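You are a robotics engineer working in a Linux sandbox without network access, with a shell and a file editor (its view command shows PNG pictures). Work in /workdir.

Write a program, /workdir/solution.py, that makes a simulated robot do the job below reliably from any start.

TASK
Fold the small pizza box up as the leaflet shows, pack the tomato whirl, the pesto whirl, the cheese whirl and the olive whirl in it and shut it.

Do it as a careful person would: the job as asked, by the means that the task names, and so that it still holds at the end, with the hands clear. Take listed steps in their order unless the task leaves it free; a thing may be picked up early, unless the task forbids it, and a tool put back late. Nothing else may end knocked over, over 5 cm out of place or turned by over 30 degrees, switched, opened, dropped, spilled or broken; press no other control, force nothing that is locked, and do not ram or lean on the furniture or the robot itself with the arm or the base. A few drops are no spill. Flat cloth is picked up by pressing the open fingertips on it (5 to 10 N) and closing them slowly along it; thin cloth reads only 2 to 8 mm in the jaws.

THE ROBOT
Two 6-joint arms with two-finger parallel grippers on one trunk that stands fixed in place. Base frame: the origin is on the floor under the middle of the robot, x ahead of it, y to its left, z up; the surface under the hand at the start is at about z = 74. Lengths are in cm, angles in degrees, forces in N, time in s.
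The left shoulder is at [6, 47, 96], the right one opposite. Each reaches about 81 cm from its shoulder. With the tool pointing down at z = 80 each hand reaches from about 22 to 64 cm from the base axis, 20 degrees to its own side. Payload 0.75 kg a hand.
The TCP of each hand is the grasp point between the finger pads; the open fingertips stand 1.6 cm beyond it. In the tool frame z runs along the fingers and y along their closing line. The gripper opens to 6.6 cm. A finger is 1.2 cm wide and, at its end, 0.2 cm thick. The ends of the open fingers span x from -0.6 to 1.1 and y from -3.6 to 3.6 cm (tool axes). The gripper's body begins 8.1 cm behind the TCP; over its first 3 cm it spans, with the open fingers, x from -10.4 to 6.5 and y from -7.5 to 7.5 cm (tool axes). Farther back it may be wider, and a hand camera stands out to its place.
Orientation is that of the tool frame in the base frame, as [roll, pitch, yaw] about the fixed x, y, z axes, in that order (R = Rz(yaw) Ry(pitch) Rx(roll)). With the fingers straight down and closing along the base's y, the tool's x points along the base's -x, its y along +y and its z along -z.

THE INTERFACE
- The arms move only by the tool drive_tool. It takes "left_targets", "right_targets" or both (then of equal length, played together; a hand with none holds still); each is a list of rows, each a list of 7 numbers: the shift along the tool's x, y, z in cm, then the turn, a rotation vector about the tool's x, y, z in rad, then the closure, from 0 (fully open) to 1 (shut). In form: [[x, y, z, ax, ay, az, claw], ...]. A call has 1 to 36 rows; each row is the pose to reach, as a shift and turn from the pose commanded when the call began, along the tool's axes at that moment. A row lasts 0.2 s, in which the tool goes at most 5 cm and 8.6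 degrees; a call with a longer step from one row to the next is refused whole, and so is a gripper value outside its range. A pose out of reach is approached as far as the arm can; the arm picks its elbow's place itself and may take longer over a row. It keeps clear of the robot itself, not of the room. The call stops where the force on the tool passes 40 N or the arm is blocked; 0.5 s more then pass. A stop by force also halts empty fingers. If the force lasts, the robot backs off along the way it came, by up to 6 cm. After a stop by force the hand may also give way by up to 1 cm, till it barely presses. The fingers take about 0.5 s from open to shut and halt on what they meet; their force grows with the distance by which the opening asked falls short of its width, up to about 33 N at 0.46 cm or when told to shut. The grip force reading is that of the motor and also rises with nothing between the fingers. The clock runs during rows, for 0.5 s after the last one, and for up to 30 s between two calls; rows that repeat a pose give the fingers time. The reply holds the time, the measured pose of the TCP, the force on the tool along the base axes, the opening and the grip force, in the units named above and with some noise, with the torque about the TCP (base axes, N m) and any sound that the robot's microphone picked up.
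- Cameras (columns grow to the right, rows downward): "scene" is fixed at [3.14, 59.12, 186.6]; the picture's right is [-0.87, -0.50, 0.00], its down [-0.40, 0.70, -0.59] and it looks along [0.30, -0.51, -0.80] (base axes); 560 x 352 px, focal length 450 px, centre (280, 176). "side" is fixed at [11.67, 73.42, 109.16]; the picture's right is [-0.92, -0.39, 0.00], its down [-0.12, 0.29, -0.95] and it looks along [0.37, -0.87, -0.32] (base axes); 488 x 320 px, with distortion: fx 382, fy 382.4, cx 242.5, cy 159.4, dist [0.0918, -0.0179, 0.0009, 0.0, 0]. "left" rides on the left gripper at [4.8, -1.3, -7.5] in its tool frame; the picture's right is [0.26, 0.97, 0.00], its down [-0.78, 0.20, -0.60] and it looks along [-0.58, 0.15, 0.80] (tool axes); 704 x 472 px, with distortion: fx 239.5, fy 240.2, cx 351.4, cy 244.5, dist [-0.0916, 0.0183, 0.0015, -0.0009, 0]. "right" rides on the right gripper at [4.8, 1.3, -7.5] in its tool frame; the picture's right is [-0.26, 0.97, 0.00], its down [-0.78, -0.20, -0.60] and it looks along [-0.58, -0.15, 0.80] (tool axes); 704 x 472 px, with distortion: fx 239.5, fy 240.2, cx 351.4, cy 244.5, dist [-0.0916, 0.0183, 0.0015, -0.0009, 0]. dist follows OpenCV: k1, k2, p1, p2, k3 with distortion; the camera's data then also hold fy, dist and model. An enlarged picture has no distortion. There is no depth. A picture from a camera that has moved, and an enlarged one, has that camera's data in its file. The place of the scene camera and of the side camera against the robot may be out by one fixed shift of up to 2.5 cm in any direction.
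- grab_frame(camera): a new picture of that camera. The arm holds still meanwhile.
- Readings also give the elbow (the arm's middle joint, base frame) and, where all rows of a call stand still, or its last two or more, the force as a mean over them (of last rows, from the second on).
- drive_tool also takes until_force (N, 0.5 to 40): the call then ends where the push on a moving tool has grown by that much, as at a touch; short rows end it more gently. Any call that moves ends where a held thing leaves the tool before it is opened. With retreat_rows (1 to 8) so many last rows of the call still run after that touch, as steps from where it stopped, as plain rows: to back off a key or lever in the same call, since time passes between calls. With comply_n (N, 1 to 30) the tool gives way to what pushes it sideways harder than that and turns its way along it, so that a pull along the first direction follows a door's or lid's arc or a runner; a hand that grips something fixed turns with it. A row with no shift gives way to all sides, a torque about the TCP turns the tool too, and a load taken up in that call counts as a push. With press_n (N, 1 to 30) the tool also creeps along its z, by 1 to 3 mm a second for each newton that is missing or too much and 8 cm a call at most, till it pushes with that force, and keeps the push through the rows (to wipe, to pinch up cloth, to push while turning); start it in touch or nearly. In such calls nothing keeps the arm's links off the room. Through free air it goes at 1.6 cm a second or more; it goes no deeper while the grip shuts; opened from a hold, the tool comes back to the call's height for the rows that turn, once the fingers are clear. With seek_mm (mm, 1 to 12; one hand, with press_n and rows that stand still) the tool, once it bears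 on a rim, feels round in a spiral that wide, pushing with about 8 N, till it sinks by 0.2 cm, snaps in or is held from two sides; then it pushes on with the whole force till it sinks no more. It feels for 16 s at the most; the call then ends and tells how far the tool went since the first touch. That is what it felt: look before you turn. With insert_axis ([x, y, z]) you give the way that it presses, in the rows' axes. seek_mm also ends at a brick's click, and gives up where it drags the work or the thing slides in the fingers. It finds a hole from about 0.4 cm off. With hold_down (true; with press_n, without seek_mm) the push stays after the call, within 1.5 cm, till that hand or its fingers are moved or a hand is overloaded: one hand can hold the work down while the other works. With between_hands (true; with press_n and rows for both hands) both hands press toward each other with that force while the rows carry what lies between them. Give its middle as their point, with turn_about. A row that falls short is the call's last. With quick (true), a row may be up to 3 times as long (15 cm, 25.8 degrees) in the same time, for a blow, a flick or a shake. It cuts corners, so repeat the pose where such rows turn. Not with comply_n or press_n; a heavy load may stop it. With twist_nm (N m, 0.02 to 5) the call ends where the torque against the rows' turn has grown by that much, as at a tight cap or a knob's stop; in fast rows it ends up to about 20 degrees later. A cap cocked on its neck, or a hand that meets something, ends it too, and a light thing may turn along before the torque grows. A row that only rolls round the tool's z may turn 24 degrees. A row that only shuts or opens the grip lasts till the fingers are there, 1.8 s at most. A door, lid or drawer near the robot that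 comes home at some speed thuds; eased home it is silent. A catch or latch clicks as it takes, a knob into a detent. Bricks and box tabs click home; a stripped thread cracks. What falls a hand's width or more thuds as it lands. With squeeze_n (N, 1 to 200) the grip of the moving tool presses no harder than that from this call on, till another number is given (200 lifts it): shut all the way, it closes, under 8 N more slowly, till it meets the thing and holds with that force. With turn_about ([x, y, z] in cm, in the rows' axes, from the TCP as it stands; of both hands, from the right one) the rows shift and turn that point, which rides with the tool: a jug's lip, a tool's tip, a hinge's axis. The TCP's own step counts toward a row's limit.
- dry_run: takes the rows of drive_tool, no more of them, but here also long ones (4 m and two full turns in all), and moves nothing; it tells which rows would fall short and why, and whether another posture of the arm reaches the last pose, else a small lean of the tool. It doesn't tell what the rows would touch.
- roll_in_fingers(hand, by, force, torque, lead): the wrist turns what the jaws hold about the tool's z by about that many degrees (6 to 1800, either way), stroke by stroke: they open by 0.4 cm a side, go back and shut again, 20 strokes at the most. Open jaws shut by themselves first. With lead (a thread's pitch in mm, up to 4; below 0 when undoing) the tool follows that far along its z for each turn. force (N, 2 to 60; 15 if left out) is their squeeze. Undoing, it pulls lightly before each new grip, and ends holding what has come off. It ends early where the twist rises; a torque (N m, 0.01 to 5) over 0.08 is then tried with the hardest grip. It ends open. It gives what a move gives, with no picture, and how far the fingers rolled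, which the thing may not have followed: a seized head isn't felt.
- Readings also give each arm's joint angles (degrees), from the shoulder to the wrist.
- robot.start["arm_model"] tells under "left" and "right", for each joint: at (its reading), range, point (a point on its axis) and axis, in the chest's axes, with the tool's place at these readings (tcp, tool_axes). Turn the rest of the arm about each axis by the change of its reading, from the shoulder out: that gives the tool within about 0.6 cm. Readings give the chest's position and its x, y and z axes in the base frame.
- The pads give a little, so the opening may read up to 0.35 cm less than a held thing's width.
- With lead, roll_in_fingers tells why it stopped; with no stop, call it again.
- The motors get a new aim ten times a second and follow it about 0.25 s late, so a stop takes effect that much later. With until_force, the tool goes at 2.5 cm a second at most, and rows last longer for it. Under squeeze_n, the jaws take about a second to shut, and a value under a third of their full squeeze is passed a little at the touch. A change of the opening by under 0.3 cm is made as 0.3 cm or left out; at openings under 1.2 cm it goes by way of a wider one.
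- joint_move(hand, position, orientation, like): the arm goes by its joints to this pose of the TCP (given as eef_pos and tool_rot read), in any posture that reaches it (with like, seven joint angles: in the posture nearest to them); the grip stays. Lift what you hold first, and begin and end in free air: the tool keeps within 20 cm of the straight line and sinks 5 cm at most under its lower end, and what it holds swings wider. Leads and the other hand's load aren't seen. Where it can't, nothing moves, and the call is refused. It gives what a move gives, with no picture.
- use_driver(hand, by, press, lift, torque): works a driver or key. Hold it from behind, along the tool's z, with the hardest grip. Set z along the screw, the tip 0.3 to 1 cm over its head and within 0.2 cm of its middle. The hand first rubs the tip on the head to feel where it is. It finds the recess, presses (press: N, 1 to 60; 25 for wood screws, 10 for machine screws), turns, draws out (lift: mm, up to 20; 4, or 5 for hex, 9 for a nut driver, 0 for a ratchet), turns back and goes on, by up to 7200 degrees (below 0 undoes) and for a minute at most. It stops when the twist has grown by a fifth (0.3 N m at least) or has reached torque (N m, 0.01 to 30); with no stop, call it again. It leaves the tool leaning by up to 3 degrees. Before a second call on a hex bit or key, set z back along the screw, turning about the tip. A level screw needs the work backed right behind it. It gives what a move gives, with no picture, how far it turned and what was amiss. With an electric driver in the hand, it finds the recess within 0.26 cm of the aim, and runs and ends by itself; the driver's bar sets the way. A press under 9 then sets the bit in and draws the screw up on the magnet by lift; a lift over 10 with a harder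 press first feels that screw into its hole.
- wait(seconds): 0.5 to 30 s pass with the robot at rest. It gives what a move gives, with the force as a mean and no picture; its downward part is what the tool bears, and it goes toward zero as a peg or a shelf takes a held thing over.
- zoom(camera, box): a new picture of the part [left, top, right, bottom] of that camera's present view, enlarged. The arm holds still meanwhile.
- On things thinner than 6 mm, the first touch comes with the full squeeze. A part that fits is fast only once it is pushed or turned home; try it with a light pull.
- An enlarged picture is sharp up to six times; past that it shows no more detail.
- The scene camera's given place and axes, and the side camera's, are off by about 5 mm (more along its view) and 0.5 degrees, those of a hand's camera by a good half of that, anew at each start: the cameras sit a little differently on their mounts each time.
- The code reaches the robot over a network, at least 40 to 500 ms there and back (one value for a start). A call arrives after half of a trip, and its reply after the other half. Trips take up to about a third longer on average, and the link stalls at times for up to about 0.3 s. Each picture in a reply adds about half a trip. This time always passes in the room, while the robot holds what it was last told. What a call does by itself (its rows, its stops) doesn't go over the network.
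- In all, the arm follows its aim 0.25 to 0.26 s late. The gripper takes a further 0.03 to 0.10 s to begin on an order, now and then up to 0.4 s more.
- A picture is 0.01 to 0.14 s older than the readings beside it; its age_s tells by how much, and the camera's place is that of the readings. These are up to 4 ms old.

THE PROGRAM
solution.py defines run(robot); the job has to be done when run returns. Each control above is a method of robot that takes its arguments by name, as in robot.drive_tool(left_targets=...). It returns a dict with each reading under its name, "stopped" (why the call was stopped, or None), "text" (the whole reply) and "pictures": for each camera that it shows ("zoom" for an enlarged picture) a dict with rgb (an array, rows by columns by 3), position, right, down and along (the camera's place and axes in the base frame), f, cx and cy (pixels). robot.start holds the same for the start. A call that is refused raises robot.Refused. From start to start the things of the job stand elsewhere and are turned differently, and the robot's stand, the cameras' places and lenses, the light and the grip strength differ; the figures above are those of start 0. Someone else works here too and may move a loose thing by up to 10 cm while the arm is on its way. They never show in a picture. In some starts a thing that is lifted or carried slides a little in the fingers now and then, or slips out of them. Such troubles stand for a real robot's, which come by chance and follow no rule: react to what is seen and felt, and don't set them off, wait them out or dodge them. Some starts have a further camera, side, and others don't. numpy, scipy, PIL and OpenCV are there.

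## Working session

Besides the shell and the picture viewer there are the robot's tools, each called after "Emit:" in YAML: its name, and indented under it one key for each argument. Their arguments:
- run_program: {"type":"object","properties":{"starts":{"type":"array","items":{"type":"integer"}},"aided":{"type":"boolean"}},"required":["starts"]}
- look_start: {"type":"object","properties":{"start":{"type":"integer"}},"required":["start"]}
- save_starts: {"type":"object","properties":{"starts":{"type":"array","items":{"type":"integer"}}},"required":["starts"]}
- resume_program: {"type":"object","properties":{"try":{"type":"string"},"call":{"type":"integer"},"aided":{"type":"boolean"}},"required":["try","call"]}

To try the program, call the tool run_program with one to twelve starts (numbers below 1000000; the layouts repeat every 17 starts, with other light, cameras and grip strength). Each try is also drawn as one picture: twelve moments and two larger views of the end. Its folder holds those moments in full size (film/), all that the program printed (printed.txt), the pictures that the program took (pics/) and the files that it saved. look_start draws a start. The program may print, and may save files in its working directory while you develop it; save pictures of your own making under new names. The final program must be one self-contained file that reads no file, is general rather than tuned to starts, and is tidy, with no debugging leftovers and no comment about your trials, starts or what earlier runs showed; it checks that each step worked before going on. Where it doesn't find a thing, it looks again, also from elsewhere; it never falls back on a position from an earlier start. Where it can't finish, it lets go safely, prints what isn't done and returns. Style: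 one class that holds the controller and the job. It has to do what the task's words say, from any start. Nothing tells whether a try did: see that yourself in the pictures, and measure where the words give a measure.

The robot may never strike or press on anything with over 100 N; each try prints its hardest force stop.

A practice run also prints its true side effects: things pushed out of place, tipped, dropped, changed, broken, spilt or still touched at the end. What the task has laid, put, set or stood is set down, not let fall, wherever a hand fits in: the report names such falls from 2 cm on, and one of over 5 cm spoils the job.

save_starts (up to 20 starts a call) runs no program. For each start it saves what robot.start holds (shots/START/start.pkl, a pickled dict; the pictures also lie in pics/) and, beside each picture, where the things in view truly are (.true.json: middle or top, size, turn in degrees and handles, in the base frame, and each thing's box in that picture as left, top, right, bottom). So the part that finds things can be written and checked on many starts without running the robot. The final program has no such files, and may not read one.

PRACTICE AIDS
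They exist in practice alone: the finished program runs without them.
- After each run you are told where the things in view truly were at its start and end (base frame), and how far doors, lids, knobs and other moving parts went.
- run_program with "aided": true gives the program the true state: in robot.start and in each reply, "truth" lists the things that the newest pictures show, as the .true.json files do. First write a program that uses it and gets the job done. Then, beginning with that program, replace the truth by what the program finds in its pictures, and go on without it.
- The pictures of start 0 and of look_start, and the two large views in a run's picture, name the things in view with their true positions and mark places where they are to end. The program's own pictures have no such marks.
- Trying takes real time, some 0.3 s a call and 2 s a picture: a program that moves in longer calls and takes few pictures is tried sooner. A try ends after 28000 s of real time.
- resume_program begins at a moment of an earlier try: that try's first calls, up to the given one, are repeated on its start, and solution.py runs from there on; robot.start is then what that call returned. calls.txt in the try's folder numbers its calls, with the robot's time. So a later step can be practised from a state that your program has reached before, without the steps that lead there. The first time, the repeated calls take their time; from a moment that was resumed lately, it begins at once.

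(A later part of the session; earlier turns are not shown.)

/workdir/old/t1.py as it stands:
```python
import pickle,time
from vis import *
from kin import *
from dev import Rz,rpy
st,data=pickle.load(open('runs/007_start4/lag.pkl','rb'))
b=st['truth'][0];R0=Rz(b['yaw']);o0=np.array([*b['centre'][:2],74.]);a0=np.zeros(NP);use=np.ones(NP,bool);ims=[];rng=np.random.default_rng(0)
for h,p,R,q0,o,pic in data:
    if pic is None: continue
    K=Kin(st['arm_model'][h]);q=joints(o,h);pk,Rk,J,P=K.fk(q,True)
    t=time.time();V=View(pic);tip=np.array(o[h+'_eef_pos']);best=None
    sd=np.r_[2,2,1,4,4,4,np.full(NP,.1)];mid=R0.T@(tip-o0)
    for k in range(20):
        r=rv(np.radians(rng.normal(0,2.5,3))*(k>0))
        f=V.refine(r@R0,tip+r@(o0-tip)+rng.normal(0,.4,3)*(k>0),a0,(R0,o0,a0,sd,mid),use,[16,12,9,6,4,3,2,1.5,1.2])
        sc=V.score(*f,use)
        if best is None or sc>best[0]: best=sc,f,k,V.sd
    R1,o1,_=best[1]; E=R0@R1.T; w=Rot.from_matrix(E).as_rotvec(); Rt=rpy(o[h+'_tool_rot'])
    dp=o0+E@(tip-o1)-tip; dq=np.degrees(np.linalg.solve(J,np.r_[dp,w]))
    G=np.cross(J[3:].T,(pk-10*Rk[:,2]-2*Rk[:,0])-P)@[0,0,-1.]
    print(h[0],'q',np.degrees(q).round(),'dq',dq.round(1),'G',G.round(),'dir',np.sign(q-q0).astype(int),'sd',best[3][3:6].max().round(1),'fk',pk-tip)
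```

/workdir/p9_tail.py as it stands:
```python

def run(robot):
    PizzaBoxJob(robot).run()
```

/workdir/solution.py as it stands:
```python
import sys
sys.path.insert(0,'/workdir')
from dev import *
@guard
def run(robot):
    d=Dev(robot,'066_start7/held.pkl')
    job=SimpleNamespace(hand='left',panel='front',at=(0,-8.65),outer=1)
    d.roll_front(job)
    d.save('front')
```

```bash
cd /workdir && head -c 1500 t1.py; echo; echo ----; head -c 900 t2.py; echo; echo ---; ls runs/042_start7 runs/042_start7/pics | tr '\n' ' '; sed -n '/def candidates/,/return starts/p' p3_see.py | grep -n signs; python3 - <<'EOF'
import pickle
s=pickle.load(open('/workdir/shots/7/start.pkl','rb')); print([k for k in s]); print(s['arm_model']['left']['point'], s['arm_model']['left']['range'])
for n in range(17):
    s=pickle.load(open(f'/workdir/shots/{n}/start.pkl','rb')); print(n,s['chest position'],[round(x) for x in s['left_eef_pos']],[round(x) for x in s['right_eef_pos']],list(s['pictures']),end=' | ')
EOF
```

```text
from dev import *
ims=[]
for n in range(17):
    t=time.time(); d=Dev(Off(n)); d.dump=False; d.find_box(); v=d.prepare('left',d.reading['pictures']['left'])
    print('   ',n,d.arms['left'].mount,d.state[:6],round(time.time()-t,1)); ims.append(cv2.resize(d.draw(v,d.last_fit[0]),None,fx=.45,fy=.45,interpolation=cv2.INTER_AREA))
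ims+=[ims[0]*0]*3
cv2.imwrite('pics/m.png',np.vstack([np.hstack(ims[i:i+5]) for i in range(0,20,5)])[:,:,::-1])

----
from dev import *
for n in (7,2):
    out,s0,arms=pickle.load(open(f'runs/030_start{n}/lag.pkl','rb')); d=Dev(Off(n))
    for h in HANDS:
      o=[x for x in out if x[0]==h]
      for mode in ('pos6','pos3','w.3','w.1','w1'):
        A=[];b=[]
        for x,y in zip(o[::2],o[1::2]):
            tip,R,P,X=d.forward(h,x[1]); tcp=tip-R@TIP; lev=np.c_[np.cross(X,tcp-P)/100,X]
            if mode=='pos6': M=np.linalg.pinv(lev[:,:3])
            elif mode=='pos3': M=np.c_[np.linalg.inv(lev[:3,:3]),np.zeros((3,3))]
            else: lam=float(mode[1:])*.3; M=np.linalg.solve(lev.T@lev+np.diag([0,0,0]+[lam**2]*3),lev.T)[:3]
            A.append(M*x[3]); b.append(-(np.array(x[6])-y[6])/2)
        A=np.vstack(A);b=np.concatenate(b); w=np.linalg.lstsq(A,b,rcond=None)[0]; print(n,h,mode,'fric',w,'res %.2f of %.2f'%((b-A@w).std(),b.std()))

---
runs/042_start7: b.png calls.txt curl.pkl film film.png log.txt pics printed.txt raised.pkl solution.py top.png v211.jpg v211.pk v220.jpg v220.pk v234.jpg v234.pk  runs/042_start7/pics: 255_left.json 255_left.png 264_left.json 264_left.png 276_side.json 276_side.png 277_zoom.json 277_zoom.png 279_left.json 279_left.png 280_zoom.json 280_zoom.png 6:        points, signs = [], []
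12:            signs.append(np.full(keep.sum(), -np.sign(offset) / max(keep.sum(), 1)))
13:        points, signs = np.vstack(points), np.concatenate(signs)
21:            scores = self.sample(layer, pixels) @ signs
['stopped', 'text', 'time_s', 'left_eef_pos', 'left_tool_rot', 'left_force', 'left_wrist_torque', 'left_opening', 'left_grip_force', 'left_joint angles', 'left_elbow', 'right_eef_pos', 'right_tool_rot', 'right_force', 'right_wrist_torque', 'right_opening', 'right_grip_force', 'right_joint angles', 'right_elbow', 'chest position', 'chest axes', 'pictures', 'arm_model']
[[6.0, 47.0, -4.81], [6.0, 47.0, 0.0], [6.0, 47.0, 0.0], [16.43, 24.23, 17.56], [24.75, 6.06, 18.08], [28.92, -3.03, 18.35], [28.82, -2.88, 7.87]] [[-175.0, 175.0], [-104.0, 70.0], [0.0, 0.0], [2.0, 178.0], [-175.0, 175.0], [-105.0, 126.0], [-175.0, 175.0]]
0 [0.02, 0.0, 96.0] [29, 0, 94] [37, -30, 103] ['scene', 'right', 'left', 'side'] | 1 [-0.0, 0.01, 96.0] [29, 0, 101] [35, -30, 99] ['scene', 'right', 'left', 'side'] | 2 [-0.01, -0.01, 96.0] [29, 4, 104] [35, -36, 99] ['scene', 'right', 'left', 'side'] | 3 [0.0, 0.01, 95.98] [29, 4, 107] [42, -35, 105] ['scene', 'right', 'left', 'side'] | 4 [0.02, -0.01, 95.99] [29, 0, 106] [30, -37, 106] ['scene', 'right', 'left', 'side'] | 5 [-0.0, -0.0, 96.01] [29, 2, 106] [34, -40, 100] ['scene', 'right', 'left', 'side'] | 6 [0.01, -0.03, 96.0] [29, -2, 99] [32, -34, 100] ['scene', 'right', 'left', 'side'] | 7 [0.0, 0.0, 96.0] [29, -3, 94] [34, -36, 106] ['scene', 'right', 'left', 'side'] | 8 [0.0, 0.01, 95.99] [29, 0, 94] [26, -37, 103] ['scene', 'right', 'left', 'side'] | 9 [0.0, 0.01, 96.01] [29, -3, 94] [30, -46, 101] ['scene', 'right', 'left', 'side'] | 10 [0.01, -0.01, 95.99] [29, 2, 105] [24, -78, 97] ['scene', 'right', 'left', 'side'] | 11 [-0.01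, 0.01, 96.02] [35, 1, 98] [30, -34, 99] ['scene', 'right', 'left', 'side'] | 12 [0.01, -0.0, 95.99] [35, 4, 102] [33, -26, 104] ['scene', 'right', 'left', 'side'] | 13 [0.01, 0.01, 96.0] [29, -1, 94] [30, -37, 103] ['scene', 'right', 'left', 'side'] | 14 [-0.01, 0.02, 95.99] [29, 0, 103] [33, -46, 103] ['scene', 'right', 'left', 'side'] | 15 [-0.0, 0.0, 96.01] [33, 13, 102] [38, -23, 103] ['scene', 'right', 'left', 'side'] | 16 [0.01, -0.0, 95.99] [29, -1, 94] [30, -41, 104] ['scene', 'right', 'left', 'side'] | 
```

```bash
cd /workdir && for n in 038 040 041; do echo == $n; tail -9 runs/${n}_start7/solution.py; sed 's/rs=72 rfe=77//; s/ls=72//; s/lfe=78//; s/err \[[^]]*\]//; s/  */ /g' runs/${n}_start7/log.txt | cut -c1-120 | tail -24; done; grep -l "inner" runs/03*/solution.py
```

```text
== 038
        d.fold(job,75,149)
    d.drag('left',(39,16),180)
    d.save('sides')
    d.pin('right',(0,22),180)
    d.save('pin')
    for side in SIDES:
        d.fold_ear('left',side,-1,152)
    d.hover('left',lambda:d.goal(d.spot(0,-10,12),d.pointing(d.facing('left')),OPEN))
    d.save('ears'); d.snap('ears',r=14)
 152 look l ok 68/137 s5 box 43.8,16.2,178 err(-0.4,-0.4,0) rs=48/49
 154 look l ok 69/141 s0 box 43.8,16.2,178 err(-0.4,-0.4,0) 
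 157 down l at [ 8.08 -1.89 0.33] w 6.6/6.6 gf 0 F [ 9 -8 21] | 44.2,16.5,178 rs=49 lbe=-4 ls=78 lfe=-4
 158 shut l at [ 7.71 -2.12 0.36] w 4.84/0.0 gf 6 F [ 5 0 18] | 43.7,16.8,178 rs=68 lbe=-4 ls=78 lfe=-4
 159 roll l at [ 7.47 -2.1 0.94] w 4.1/4.0 gf 2 F [-6 6 16] | 43.5,16.8,178 rs=90 lbe=-4 ls=78 lfe=-4
 160 roll l at [ 6.92 -2.13 1.24] w 3.24/3.3 gf 0 F [-8 7 16] | 43.5,16.8,178 rs=112 lbe=-4 ls=78 lfe=-4
 161 roll l at [ 6.51 -2.13 1.31] w 2.3/2.4 gf 0 F [-11 8 18] | 43.5,16.8,178 rs=132 lbe=-4 ls=78 lfe=-4
 164 look l ok 71/139 s1 box 43.4,16.3,178 err(-0.4,-0.3,0) rs=68/69
 166 down l at [ 7.28 -1.84 0.4 ] w 6.58/6.6 gf 0 F [ 8 -8 22] | 43.8,16.6,178 rs=69 lbe=-4 ls=78 lfe=-4
 167 bend l at [ 6.92 -1.95 1.08] w 5.79/5.7 gf 0 F [-10 7 16] | 43.8,16.6,178 rs=78 lbe=-4 ls=78 lfe=-4
 168 bend l at [ 6.15 -1.93 1.67] w 4.88/4.9 gf 0 F [-13 8 21] | 43.7,16.6,178 rs=102 lbe=-4 ls=78 lfe=-4
 169 bend l at [ 5.46 -1.97 1.53] w 3.17/3.4 gf 0 F [-15 7 23] | 43.7,16.6,178 rs=126 lbe=-4 ls=78 lfe=-4
 !! 170 ['stopped in row 5 (left hand): the force on the tool passed its limit at 40 N (the readings are from after the 
 170 bend l at [ 5.36 -1.97 1.28] w 2.3/2.2 gf 2 F [13 -7 4] | 43.7,16.6,178 rbe=-10 rs=138 rfe=-10 lbe=-4 ls=78 lfe=-4
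 !! 171 ['stopped in row 1 (left hand): the held thing left the tool; the commanded pose is now the measured one']
Traceback (most recent call last):
 File "/workdir/dev.py", line 59, in run
 try: f(robot)
 File "solution.py", line 10, in run
 d.fold(job,75,149)
 File "/workdir/job.py", line 762, in fold
 raise Stuck(f"the {job.panel} doesn't stay up")
job.Stuck: the right side doesn't stay up

== 040
    d.lift('right')
    d.settle('left',d.spot(0,-16,12),d.pointing(d.yaw+180))
    d.pin('right',(0,4.5),90,30,-90)
    d.save('pin2'); d.snap('a',r=14)
    job=SimpleNamespace(hand='left',panel='front',at=(0,-8.65),outer=1)
    print(d.rotvec(d.jaws(job,0,0,OPEN).frame@DOWN.T))
    d.raise_front(job)
    d.look('left')
    d.save('raised'); d.snap('b',r=14)
 206 look r ok 51/149 s4 box 38.8,15.6,186 err(0.1,-0.2,0) 
 209 pin r at [0.05 4.44 0.44] w 6.54/6.6 gf 0 F [-6 -8 18] | 38.6,15.7,186 
SAVED pin2 at call 209
[0. 0. 6.08]
 213 look l ok 33/69 s2 box 38.9,15.5,186 err(0.3,-0.2,0) 
 215 edge l at [ 0.08 -16.28 0.19] w 6.6/6.6 gf 1 F [-13 16 16] | 38.6,15.7,186 
 216 up l at [ 0.09 -15.91 1.76] w 6.6/6.6 gf 0 F [-2 9 -8] | 38.6,15.7,186 fr=4 to=4 in=4
 217 up l at [ 0.02 -14.99 4.35] w 6.6/6.6 gf 0 F [-4 9 -7] | 38.6,15.6,186 fr=11 to=13 in=12
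 218 up l at [ -0.01 -12.16 7.05] w 6.59/6.6 gf 0 F [-2 2 -9] | 38.6,15.6,186 to=4 in=-2
 219 up l at [ 0.05 -9.17 8.47] w 6.59/6.6 gf 0 F [-11 7 0] | 38.6,15.6,186 to=4 in=-2
 220 up l at [ 0.15 -6.13 8.62] w 6.59/6.6 gf 0 F [-10 8 1] | 38.6,15.6,186 to=4 in=-2
 222 look l ok 43/101 s7 box 39.0,15.4,186 err(0.4,-0.2,0) fr=-2/-0 to=2/4~11 in=6/-2~11
SAVED raised at call 222
== 041
sys.path.insert(0,'/workdir')
from dev import *
@guard
def run(robot):
    d=Dev(robot,'040_start7/pin2.pkl')
    job=SimpleNamespace(hand='left',panel='front',at=(0,-8.65),outer=1)
    d.raise_front(job)
    d.look('left')
    d.save('raised'); d.snap('b',r=14)
 211 look l ok 33/66 s1 box 38.9,15.5,186 err(0.3,-0.2,0) 
 213 edge l at [ 0.15 -16.33 0.22] w 6.6/6.6 gf 0 F [-15 16 17] | 38.6,15.7,186 
 214 up l at [ 0.14 -15.88 1.73] w 6.6/6.6 gf 0 F [-4 10 -8] | 38.6,15.7,186 fr=4 to=4 in=3
 215 up l at [ 0.11 -15.52 3.01] w 6.6/6.6 gf 0 F [-4 10 -9] | 38.6,15.6,186 fr=7 to=8 in=7
 216 up l at [ 0.14 -15.33 3.61] w 6.6/6.6 gf 0 F [-4 8 -8] | 38.6,15.6,186 fr=8 to=10 in=10
 219 up l at [ 0.05 -14.98 4.28] w 6.6/6.6 gf 0 F [-6 9 -8] | 38.6,15.6,186 fr=11 to=12 in=12
 221 up l at [ 0.07 -14.79 4.65] w 6.6/6.6 gf 0 F [-5 9 -8] | 38.6,15.6,186 fr=12 to=14 in=13
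 223 up l at [ -0.01 -13.83 5.26] w 6.59/6.6 gf 0 F [-3 2 -9] | 38.6,15.6,186 
 225 up l at [ -0.02 -13.3 5.92] w 6.59/6.6 gf 0 F [-1 1 -9] | 38.6,15.6,186 
 226 up l at [ 0. -12.06 7.08] w 6.59/6.6 gf 0 F [-1 2 -9] | 38.6,15.6,186 
 227 up l at [ 0.02 -9.23 8.37] w 6.59/6.6 gf 0 F [-11 7 0] | 38.6,15.6,186 
 228 up l at [ 0.03 -6. 8.69] w 6.59/6.6 gf 0 F [-10 8 0] | 38.6,15.6,186 
 230 look l ok 39/105 s6 box 39.0,15.4,186 err(0.4,-0.2,0) fr=0/1 to=11/-1~11 in=15/-1~10
SAVED raised at call 230
```

```bash
cd /workdir && ls && cat build.sh && cat p0_head.py p1_arm.py p2_box.py
```

```text
__pycache__
build.sh
dev.py
job.py
lg
lg2
mont.py
old
outl.npy
p0_head.py
p1_arm.py
p2_box.py
p3_see.py
p4_job.py
p5_pack.py
p9_tail.py
pics
runs
shots
solution.py
start0
t1.py
t2.py
t3.py
t4.py
cd /workdir; cat p0_head.py p1_arm.py p2_box.py p3_see.py p4_job.py p5_pack.py p9_tail.py > job.py
"""Fold the small pizza box as its leaflet shows, pack the four whirls in it and shut it.

Lengths are in cm, angles in degrees and forces in N. The box frame has its origin under the
middle of the base, x toward the right side wall, y toward the lid and z up.
"""
import re
from types import SimpleNamespace

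import cv2
import numpy as np
from scipy.spatial.transform import Rotation

HANDS = ("left", "right")
UP = np.array([0.0, 0.0, 1.0])
DOWN = np.diag([-1.0, 1.0, -1.0])

# The gripper and the arm.
OPEN = 6.6
TIP = np.array([0.3, 0.0, 1.6])
FINGER = np.array([[1.56, 1.37, -1.4], [0.99, -0.02, 1.6], [-0.01, -0.03, 1.6], [-1.04, 0.23, -1.4]])
BODY = np.array([[0, 7.5, -8.1], [0, -7.5, -8.1], [6.5, 0, -7], [-10.4, 0, -8.1], [-6, 0, -8.1], [0, 0, -8.1]])
JOINTS = [0, 1, 3, 4, 5, 6]
STICTION = np.array([0.16, 1.08, 0.5, 0.18, 0.28, 0.2])
WEIGHT, WEIGHT_BEHIND = 9.5, 18.4
STIFFNESS = np.array([230.0, 205.0, 300.0, 36.0, 108.0, 36.0])

# The blank: name, parent, a point of the crease, the way out from it, and the right half's outline.
CARD = 0.3
SPINE = [
    ("base", None, (0, 0), (0, 1), [(8.15, -8.65), (8.15, 8.65)]),
    ("front", "base", (0, -8.65), (0, -1), [(8.3, -8.65), (8.3, -13.75)]),
    ("top", "front", (0, -13.75), (0, -1), [(7.9, -13.75), (7.9, -14.5)]),
    ("inner", "top", (0, -14.5), (0, -1),
     [(7.9, -14.5), (7.6, -19.5), (6.2, -19.5), (6.1, -19.8), (2.9, -19.8), (2.8, -19.5)]),
    ("back", "base", (0, 8.65), (0, 1), [(8.15, 8.65), (8.15, 13.75)]),
    ("lid", "back", (0, 13.75), (0, 1), [(7.7, 13.75), (7.7, 14.35), (7.7, 29.3), (7.7, 30.05)]),
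    ("flap", "lid", (0, 30.05), (0, 1), [(7.15, 30.05), (6.05, 34.35)]),
]
PAIRS = [
    ("side", "base", (8.15, 0), (1, 0), [(8.15, -8.33), (13.25, -8.33), (13.25, 8.33), (8.15, 8.33)]),
    ("front ear", "side", (10.8, -8.33), (0, -1),
     [(8.44, -8.33), (13.1, -8.33), (13.1, -12.4), (12.1, -14.35), (8.44, -14.35)]),
    ("back ear", "side", (10.8, 8.33), (0, 1),
     [(8.44, 8.33), (13.1, 8.33), (13.1, 12.15), (12.1, 14.15), (8.44, 14.15)]),
    ("wing", "lid", (7.7, 22), (1, 0),
     [(7.7, 14.35), (8.7, 14.6), (9.6, 15.35), (10.8, 16.8), (12, 19.1), (12, 27.75), (7.7, 29.3)]),
]
SLOT = [(2.65, -8.33), (6.35, -8.33), (6.35, -7.87), (2.65, -7.87)]
SIDES = {"right": 1, "left": -1}

# The whirls, the height at which the tray bears them, and their places in the box.
WHIRL_RADIUS, WHIRL_HEIGHT, TRAY = 2.6, 2.2, 0.4
PLACES = [(2.3, 2.5), (-3.9, 2.5), (2.3, -3.7), (-3.9, -3.7)]

# What is estimated: each arm's joint offsets, the box's place and turn, and the angle of each crease.
OFFSETS = {"left": slice(0, 6), "right": slice(6, 12)}
PLACE, TURN, FOLDS = slice(12, 15), slice(15, 18), slice(18, 33)


class Stuck(Exception):
    """A step could not be done."""


class PizzaBoxJob:
    def __init__(self, robot):
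        self.robot = robot
        self.reading = robot.start
        self.random = np.random.default_rng(0)
        self.state = np.zeros(FOLDS.stop)
        self.state[PLACE] = 40, 10, 74
        self.spread = np.diag(np.r_[[1.5, 1.5, 1.5, 2.5, 3, 3.5] * 2, 30, 30, 0.3, 0.1, 0.1, 90, [0.2] * 15] ** 2)
        self.build_blank()
        self.arms = {hand: self.build_arm(hand) for hand in HANDS}
        for hand in HANDS:
            self.resume(hand)

    # ------------------------------------------------------------------ geometry

    @staticmethod
    def rot(axis, degrees=1.0):
        return cv2.Rodrigues(np.radians(np.asarray(axis, float) * degrees))[0]

    @staticmethod
    def rotvec(matrix):
        return Rotation.from_matrix(matrix).as_rotvec(degrees=True)

    @staticmethod
    def unit(vector):
        return vector / (np.linalg.norm(vector, axis=-1, keepdims=True) + 1e-9)

    @staticmethod
    def wrap(degrees):
        return (degrees + 180) % 360 - 180

    def pointing(self, yaw, lean=0.0, toward=0.0):
        """Fingers down and turned by yaw, then leant so that the tips point toward an azimuth."""
        return self.rot(self.rot(UP, toward) @ [0, -1, 0], lean) @ self.rot(UP, yaw) @ DOWN

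    # ------------------------------------------------------------------ the arms

    def build_arm(self, hand):
        model = self.reading["arm_model"][hand]
        chest, axes = np.array(self.reading["chest position"]), np.array(self.reading["chest axes"])
        return SimpleNamespace(
            zero=np.array(model["at"])[JOINTS],
            limits=np.array(model["range"])[JOINTS].T,
            points=np.array(model["point"])[JOINTS] @ axes + chest,
            axes=self.unit(np.array(model["axis"])[JOINTS] @ axes),
            tcp=np.array(model["tcp"]) @ axes + chest,
            frame=Rotation.from_matrix((np.array(model["tool_axes"]) @ axes).T).as_matrix(),
            gap=OPEN, mount=np.zeros(6), cast=None, held=None)

    def joints(self, hand):
        return np.array(self.reading[hand + "_joint angles"], float)[JOINTS]

    def forward(self, hand, joints):
        """The fingertips' middle, the tool's axes, and each joint's point and axis."""
        arm = self.arms[hand]
        turn, shift, points, axes = np.eye(3), np.zeros(3), [], []
        for point, axis, angle in zip(arm.points, arm.axes, joints - arm.zero):
            points.append(turn @ point + shift)
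            axes.append(turn @ axis)
            turn = turn @ self.rot(axis, angle)
            shift = points[-1] - turn @ point
        frame = turn @ arm.frame
        return turn @ arm.tcp + shift + frame @ TIP, frame, np.array(points), np.array(axes)

    def inverse(self, hand, tip, frame, seed, margin=0.0):
        """The joint readings at which the hand truly has this pose, and by how much they miss it."""
        low, high = self.arms[hand].limits
        offsets, joints = self.state[OFFSETS[hand]], np.array(seed, float)
        for _ in range(40):
            at, axes_now, points, axes = self.forward(hand, joints + offsets)
            error = np.r_[tip - at, 0.35 * self.rotvec(frame @ axes_now.T)]
            if np.abs(error).max() < 2e-3:
                break
            slope = np.c_[np.radians(np.cross(axes, at - points)), 0.35 * axes].T
            step = slope.T @ np.linalg.solve(slope @ slope.T + 1e-4 * np.eye(6), error)
            joints = np.clip(joints + step * min(1, 17 / np.abs(step).max()), low + margin, high - margin)
        return joints, np.linalg.norm(error)

    def posture(self, hand, goal):
        """Joint angles for a pose, found afresh, and by how much they miss it."""
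        arm = self.arms[hand]
        seed = np.array([0.0, 20, 70, 0, 85, 0])
        bearing = [np.degrees(np.arctan2(*(point - arm.points[0])[1::-1]))
                   for point in (self.forward(hand, seed)[0], goal.tip - 20 * goal.frame[:, 2])]
        seed[0] = np.sign(arm.axes[0, 2]) * self.wrap(bearing[1] - bearing[0])
        return min((self.inverse(hand, goal.tip, goal.frame, seed + [0, 0, 0, 0, 0, roll], 3) for roll in (0, 110, -110)),
                   key=lambda found: round(found[1], 1))

    def strain(self, hand, goals):
        """How awkward a path is: the worst miss, and else how near the wrist comes to the end of its roll."""
        joints, worst = self.posture(hand, goals[0])[0], 0
        for goal in goals:
            joints, miss = self.inverse(hand, goal.tip, goal.frame, joints, 3)
            worst = max(worst, 100 * miss + abs(joints[5]))
        return worst

    def pose(self, hand):
        """Where the fingertips' middle and the tool's axes truly are."""
        return self.forward(hand, self.joints(hand) + self.state[OFFSETS[hand]])[:2]

    def opening(self, hand):
        return self.reading[hand + "_opening"]

    @staticmethod
    def goal(tip=None, frame=None, gap=None, push=(0, 0, 0), finger=0.0, rest=0):
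        """A pose and opening to reach, the force to exert there at this place along the jaws, and rows to stay."""
        return SimpleNamespace(tip=tip, frame=frame, gap=gap, push=np.array(push, float), finger=finger, rest=rest)

    def lead(self, hand, joints, wrench=np.zeros(6)):
        """How far the soft joints must be told ahead to bear the hand and exert this force and torque."""
        tip, frame, points, axes = self.forward(hand, joints + self.state[OFFSETS[hand]])
        wrench = wrench + WEIGHT * np.r_[UP, np.cross(UP, WEIGHT_BEHIND * frame[:, 2])]
        return np.degrees(np.c_[np.cross(axes, tip - points), axes] @ wrench / 100 / STIFFNESS)

    def resume(self, hand):
        """Take up an arm that has been told to stay where it is."""
        arm = self.arms[hand]
        arm.aim, arm.sense, arm.load, arm.gain = self.joints(hand), np.zeros(6), np.zeros(6), 0.8
        tip, frame = self.forward(hand, arm.aim + 0.75 * self.lead(hand, arm.aim))[:2]
        arm.sent = tip - frame @ TIP, frame

    def plan(self, hand, goals, step, turn, hold):
        """Rows of joint angles, with the lead that the soft and sticky joints need to get there."""
        arm = self.arms[hand]
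        offsets = self.state[OFFSETS[hand]]
        joints, sense, load, gap = arm.aim, arm.sense, arm.load, arm.gap
        tip, frame = self.forward(hand, joints + offsets)[:2]
        rows, before = [], joints + self.lead(hand, joints, load)
        for goal in goals:
            end_tip = tip if goal.tip is None else np.array(goal.tip, float)
            end_frame = frame if goal.frame is None else goal.frame
            end_gap = gap if goal.gap is None else goal.gap
            swing = self.rotvec(end_frame @ frame.T)
            end_load = np.r_[goal.push, np.cross(end_frame[:, 1] * goal.finger, goal.push)]
            count = int(np.ceil(max(1, np.linalg.norm(end_tip - tip) / step, np.linalg.norm(swing) / turn,
                                    np.linalg.norm(end_load[:3] - load[:3]) / 5)))
            for part in np.arange(1, count + 1) / count:
                at = tip + part * (end_tip - tip)
                wrench = load + part * (end_load - load)
                reached, miss = self.inverse(hand, at, self.rot(swing, part) @ frame, joints)
                if miss > 0.5:
                    raise Stuck(f"the {hand} hand can't reach {np.round(at, 1)}")
                lead = self.lead(hand, reached, wrench)
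                sense = np.clip(sense + (reached + lead - before) / 0.15, -1, 1)
                joints, before = reached, reached + lead
                rows.append(SimpleNamespace(aim=joints, sense=sense, load=wrench, gap=gap + part * (end_gap - gap),
                                            joints=before + STICTION * sense))
            rows += rows[-1:] * goal.rest
            tip, frame, gap, load = end_tip, end_frame, end_gap, end_load
        rows += rows[-1:] * max(hold, int(gap != arm.gap))
        gaps = [arm.gap] + [row.gap for row in rows]
        return [SimpleNamespace(**{**vars(row), "gap": late}) for row, late in zip(rows, gaps)]

    def steps(self, hand, rows):
        """The tool poses to command for these rows, none too far from the one before."""
        queue, (last_tcp, last_frame) = [], self.arms[hand].sent
        for row in rows:
            tip, frame = self.forward(hand, row.joints)[:2]
            shift, swing = tip - frame @ TIP - last_tcp, self.rotvec(frame @ last_frame.T)
            count = int(np.ceil(max(1, np.linalg.norm(shift) / 4.8, np.linalg.norm(swing) / 8.3)))
            for part in np.arange(1, count + 1) / count:
                queue.append((last_tcp + part * shift, self.rot(swing, part) @ last_frame, row))
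            last_tcp, last_frame = queue[-1][:2]
        return queue

    def move(self, hand, *goals, step=2.5, turn=6.0, hold=0, carrying=False, **options):
        """Go through the goals. False if the hand was stopped on the way or lost what it was carrying."""
        arm = self.arms[hand]
        queue = self.steps(hand, self.plan(hand, goals, step, turn, hold))
        while queue:
            chunk, (origin, axes) = queue[:36], arm.sent
            rows = [np.r_[(tcp - origin) @ axes, np.radians(self.rotvec(axes.T @ frame)),
                          np.clip(1 - row.gap / OPEN, 0, 1)].tolist() for tcp, frame, row in chunk]
            self.reading = self.robot.drive_tool(**{hand + "_targets": rows}, **options)
            stopped = self.reading["stopped"]
            number = re.search(r"row (\d+)", stopped or "")
            done = min(int(number.group(1)), len(chunk)) if number else len(chunk)
            (tcp, frame, row), queue = chunk[done - 1], queue[done:]
            arm.sent, arm.aim, arm.sense, arm.load, arm.gap = (tcp, frame), row.aim, row.sense, row.load, row.gap
            if stopped:
                self.resume(hand)
                if carrying or "left the tool" not in stopped:
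                    return False
                queue = self.steps(hand, [row] + [entry[2] for entry in queue])
        return "out of reach" not in self.reading["text"]

    def settle(self, hand, tip, frame=None, gap=None, within=0.2, **options):
        """Reach a pose in free air exactly, and learn what pose the arm was truly told."""
        arm, goals = self.arms[hand], []
        if frame is not None:
            change = self.posture(hand, self.goal(tip, frame))[0] - arm.aim
            start, count = self.pose(hand)[0], int(abs(change[5]) / 60)
            for part in np.arange(1, count + 1) / (count + 1):
                midway = self.forward(hand, arm.aim + part * change + self.state[OFFSETS[hand]])[1]
                goals.append(self.goal(start + part * (tip - start), midway))
        for _ in range(3):
            if not self.move(hand, *goals, self.goal(tip, frame, gap), turn=8, **options):
                return False
            goals = []
            (aimed, aimed_frame), (now, now_frame) = (self.forward(hand, q)[:2] for q in (arm.aim, self.joints(hand)))
            miss, arm.aim = np.linalg.norm(now - aimed), self.joints(hand)
            if miss > 3:
                return False
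            tcp, sent = arm.sent
            turned = self.rot(self.rotvec(now_frame @ aimed_frame.T), arm.gain) @ sent
            arm.sent, arm.gain = (tcp + (sent - turned) @ TIP + arm.gain * (now - aimed), turned), max(0.7 * arm.gain, 0.4)
            if miss < within:
                break
        return True
    # ------------------------------------------------------------------ the box

    def build_blank(self):
        """The panels, a map of which one covers each spot of the flat blank, and points along their edges."""
        panels = [(name, parent, crease, out, np.array(half + [(-x, y) for x, y in half[::-1]], float))
                  for name, parent, crease, out, half in SPINE]
        for side, sign in SIDES.items():
            flip = np.array([sign, 1.0])
            panels += [(f"{side} {name}", f"{side} side" if parent == "side" else parent, flip * crease, flip * out,
                        flip * outline) for name, parent, crease, out, outline in PAIRS]
        self.index = {panel[0]: i for i, panel in enumerate(panels)}
        self.parent = [self.index.get(panel[1], -1) for panel in panels]
        self.crease = np.array([[*panel[2], CARD / 2] for panel in panels])
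        self.outward = np.array([[*panel[3], 0.0] for panel in panels])
        self.hinge = np.cross(self.outward, UP)
        self.carried = np.zeros((len(panels), len(panels)), bool)
        self.sheet = np.full((1200, 600), -1, np.int16)
        for i, panel in enumerate(panels):
            cv2.fillPoly(self.sheet, [np.round((panel[4] + [15, 22]) * 320).astype(np.int32)], i, shift=4)
            if i:
                self.carried[i] = self.carried[self.parent[i]]
                self.carried[i, i] = True
        loops = [(i, panel[4], 1) for i, panel in enumerate(panels)]
        loops += [(0, np.array(SLOT) * [sign, 1], -1) for sign in SIDES.values()]
        rows = []
        for i, corners, solid in loops:
            following = np.roll(corners, -1, 0)
            way = solid * np.sign(np.sum(corners[:, 0] * following[:, 1] - corners[:, 1] * following[:, 0]))
            for start, end in zip(corners, following):
                length, along = np.linalg.norm(end - start), self.unit(end - start)
                out, count = way * np.array([along[1], -along[0]]), round(length / 0.7)
                for k in range(count):
                    point = start + (k + 0.5) / count * (end - start)
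                    other = self.panel_at(point + 0.08 * out)
                    fold = -1 if other < 0 else other if self.parent[other] == i else i if self.parent[i] == other else -1
                    rows.append([i, fold, *point, 0, *along, 0, *out, 0, length / count])
        rows = np.array(rows)
        self.rim = SimpleNamespace(panel=rows[:, 0].astype(int), fold=rows[:, 1].astype(int), point=rows[:, 2:5],
                                   along=rows[:, 5:8], out=rows[:, 8:11], length=rows[:, 11])

    def panel_at(self, flat):
        cell = np.clip(np.round((flat[..., :2] + [15, 22]) * 20), 0, [599, 1199]).astype(int)
        return self.sheet[cell[..., 1], cell[..., 0]]

    def panel_frames(self, state):
        """The turn and shift that take each panel from the flat blank to its place in the room."""
        roll, pitch, yaw = state[TURN]
        turns, shifts = [self.rot([roll, pitch, 0]) @ self.rot(UP, yaw)], [state[PLACE]]
        for i, angle in list(enumerate(state[FOLDS]))[1:]:
            parent = self.parent[i]
            turns.append(turns[parent] @ self.rot(self.hinge[i], angle))
            shifts.append(shifts[parent] + (turns[parent] - turns[i]) @ self.crease[i])
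        return np.array(turns), np.array(shifts)

    @property
    def yaw(self):
        return self.state[TURN][2]

    def way(self, x, y, z=0.0):
        """A direction of the box frame in the room."""
        return self.rot(UP, self.yaw) @ [x, y, z]

    def spot(self, x, y, z=0.0):
        """A point of the box frame in the room."""
        return self.state[PLACE] + self.way(x, y, z)

    def placed(self, name, flat, angles=()):
        """Where a point of a panel is, and how the panel is turned, were these creases at these angles."""
        state = self.state.copy()
        for crease, angle in dict(angles).items():
            state[FOLDS.start + self.index[crease]] = angle
        turns, shifts = self.panel_frames(state)
        turn = turns[self.index[name]]
        return turn @ [*flat, CARD / 2] + shifts[self.index[name]], turn

    def angle(self, *names):
        return sum(self.state[FOLDS][self.index[name]] for name in names)

    def expect(self, name, angle, doubt):
        """Forget what was seen of a crease."""
        i = FOLDS.start + self.index[name]
        self.state[i] = angle
        self.spread[i], self.spread[:, i] = 0, 0
        self.spread[i, i] = doubt ** 2

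    def disturb(self, shift=1.0, turn=4.0, folds=0.7):
        """Allow for the box having been touched."""
        self.spread += np.diag(np.r_[np.zeros(12), shift, shift, 0, 0, 0, turn, 0, [folds] * 14] ** 2)
```

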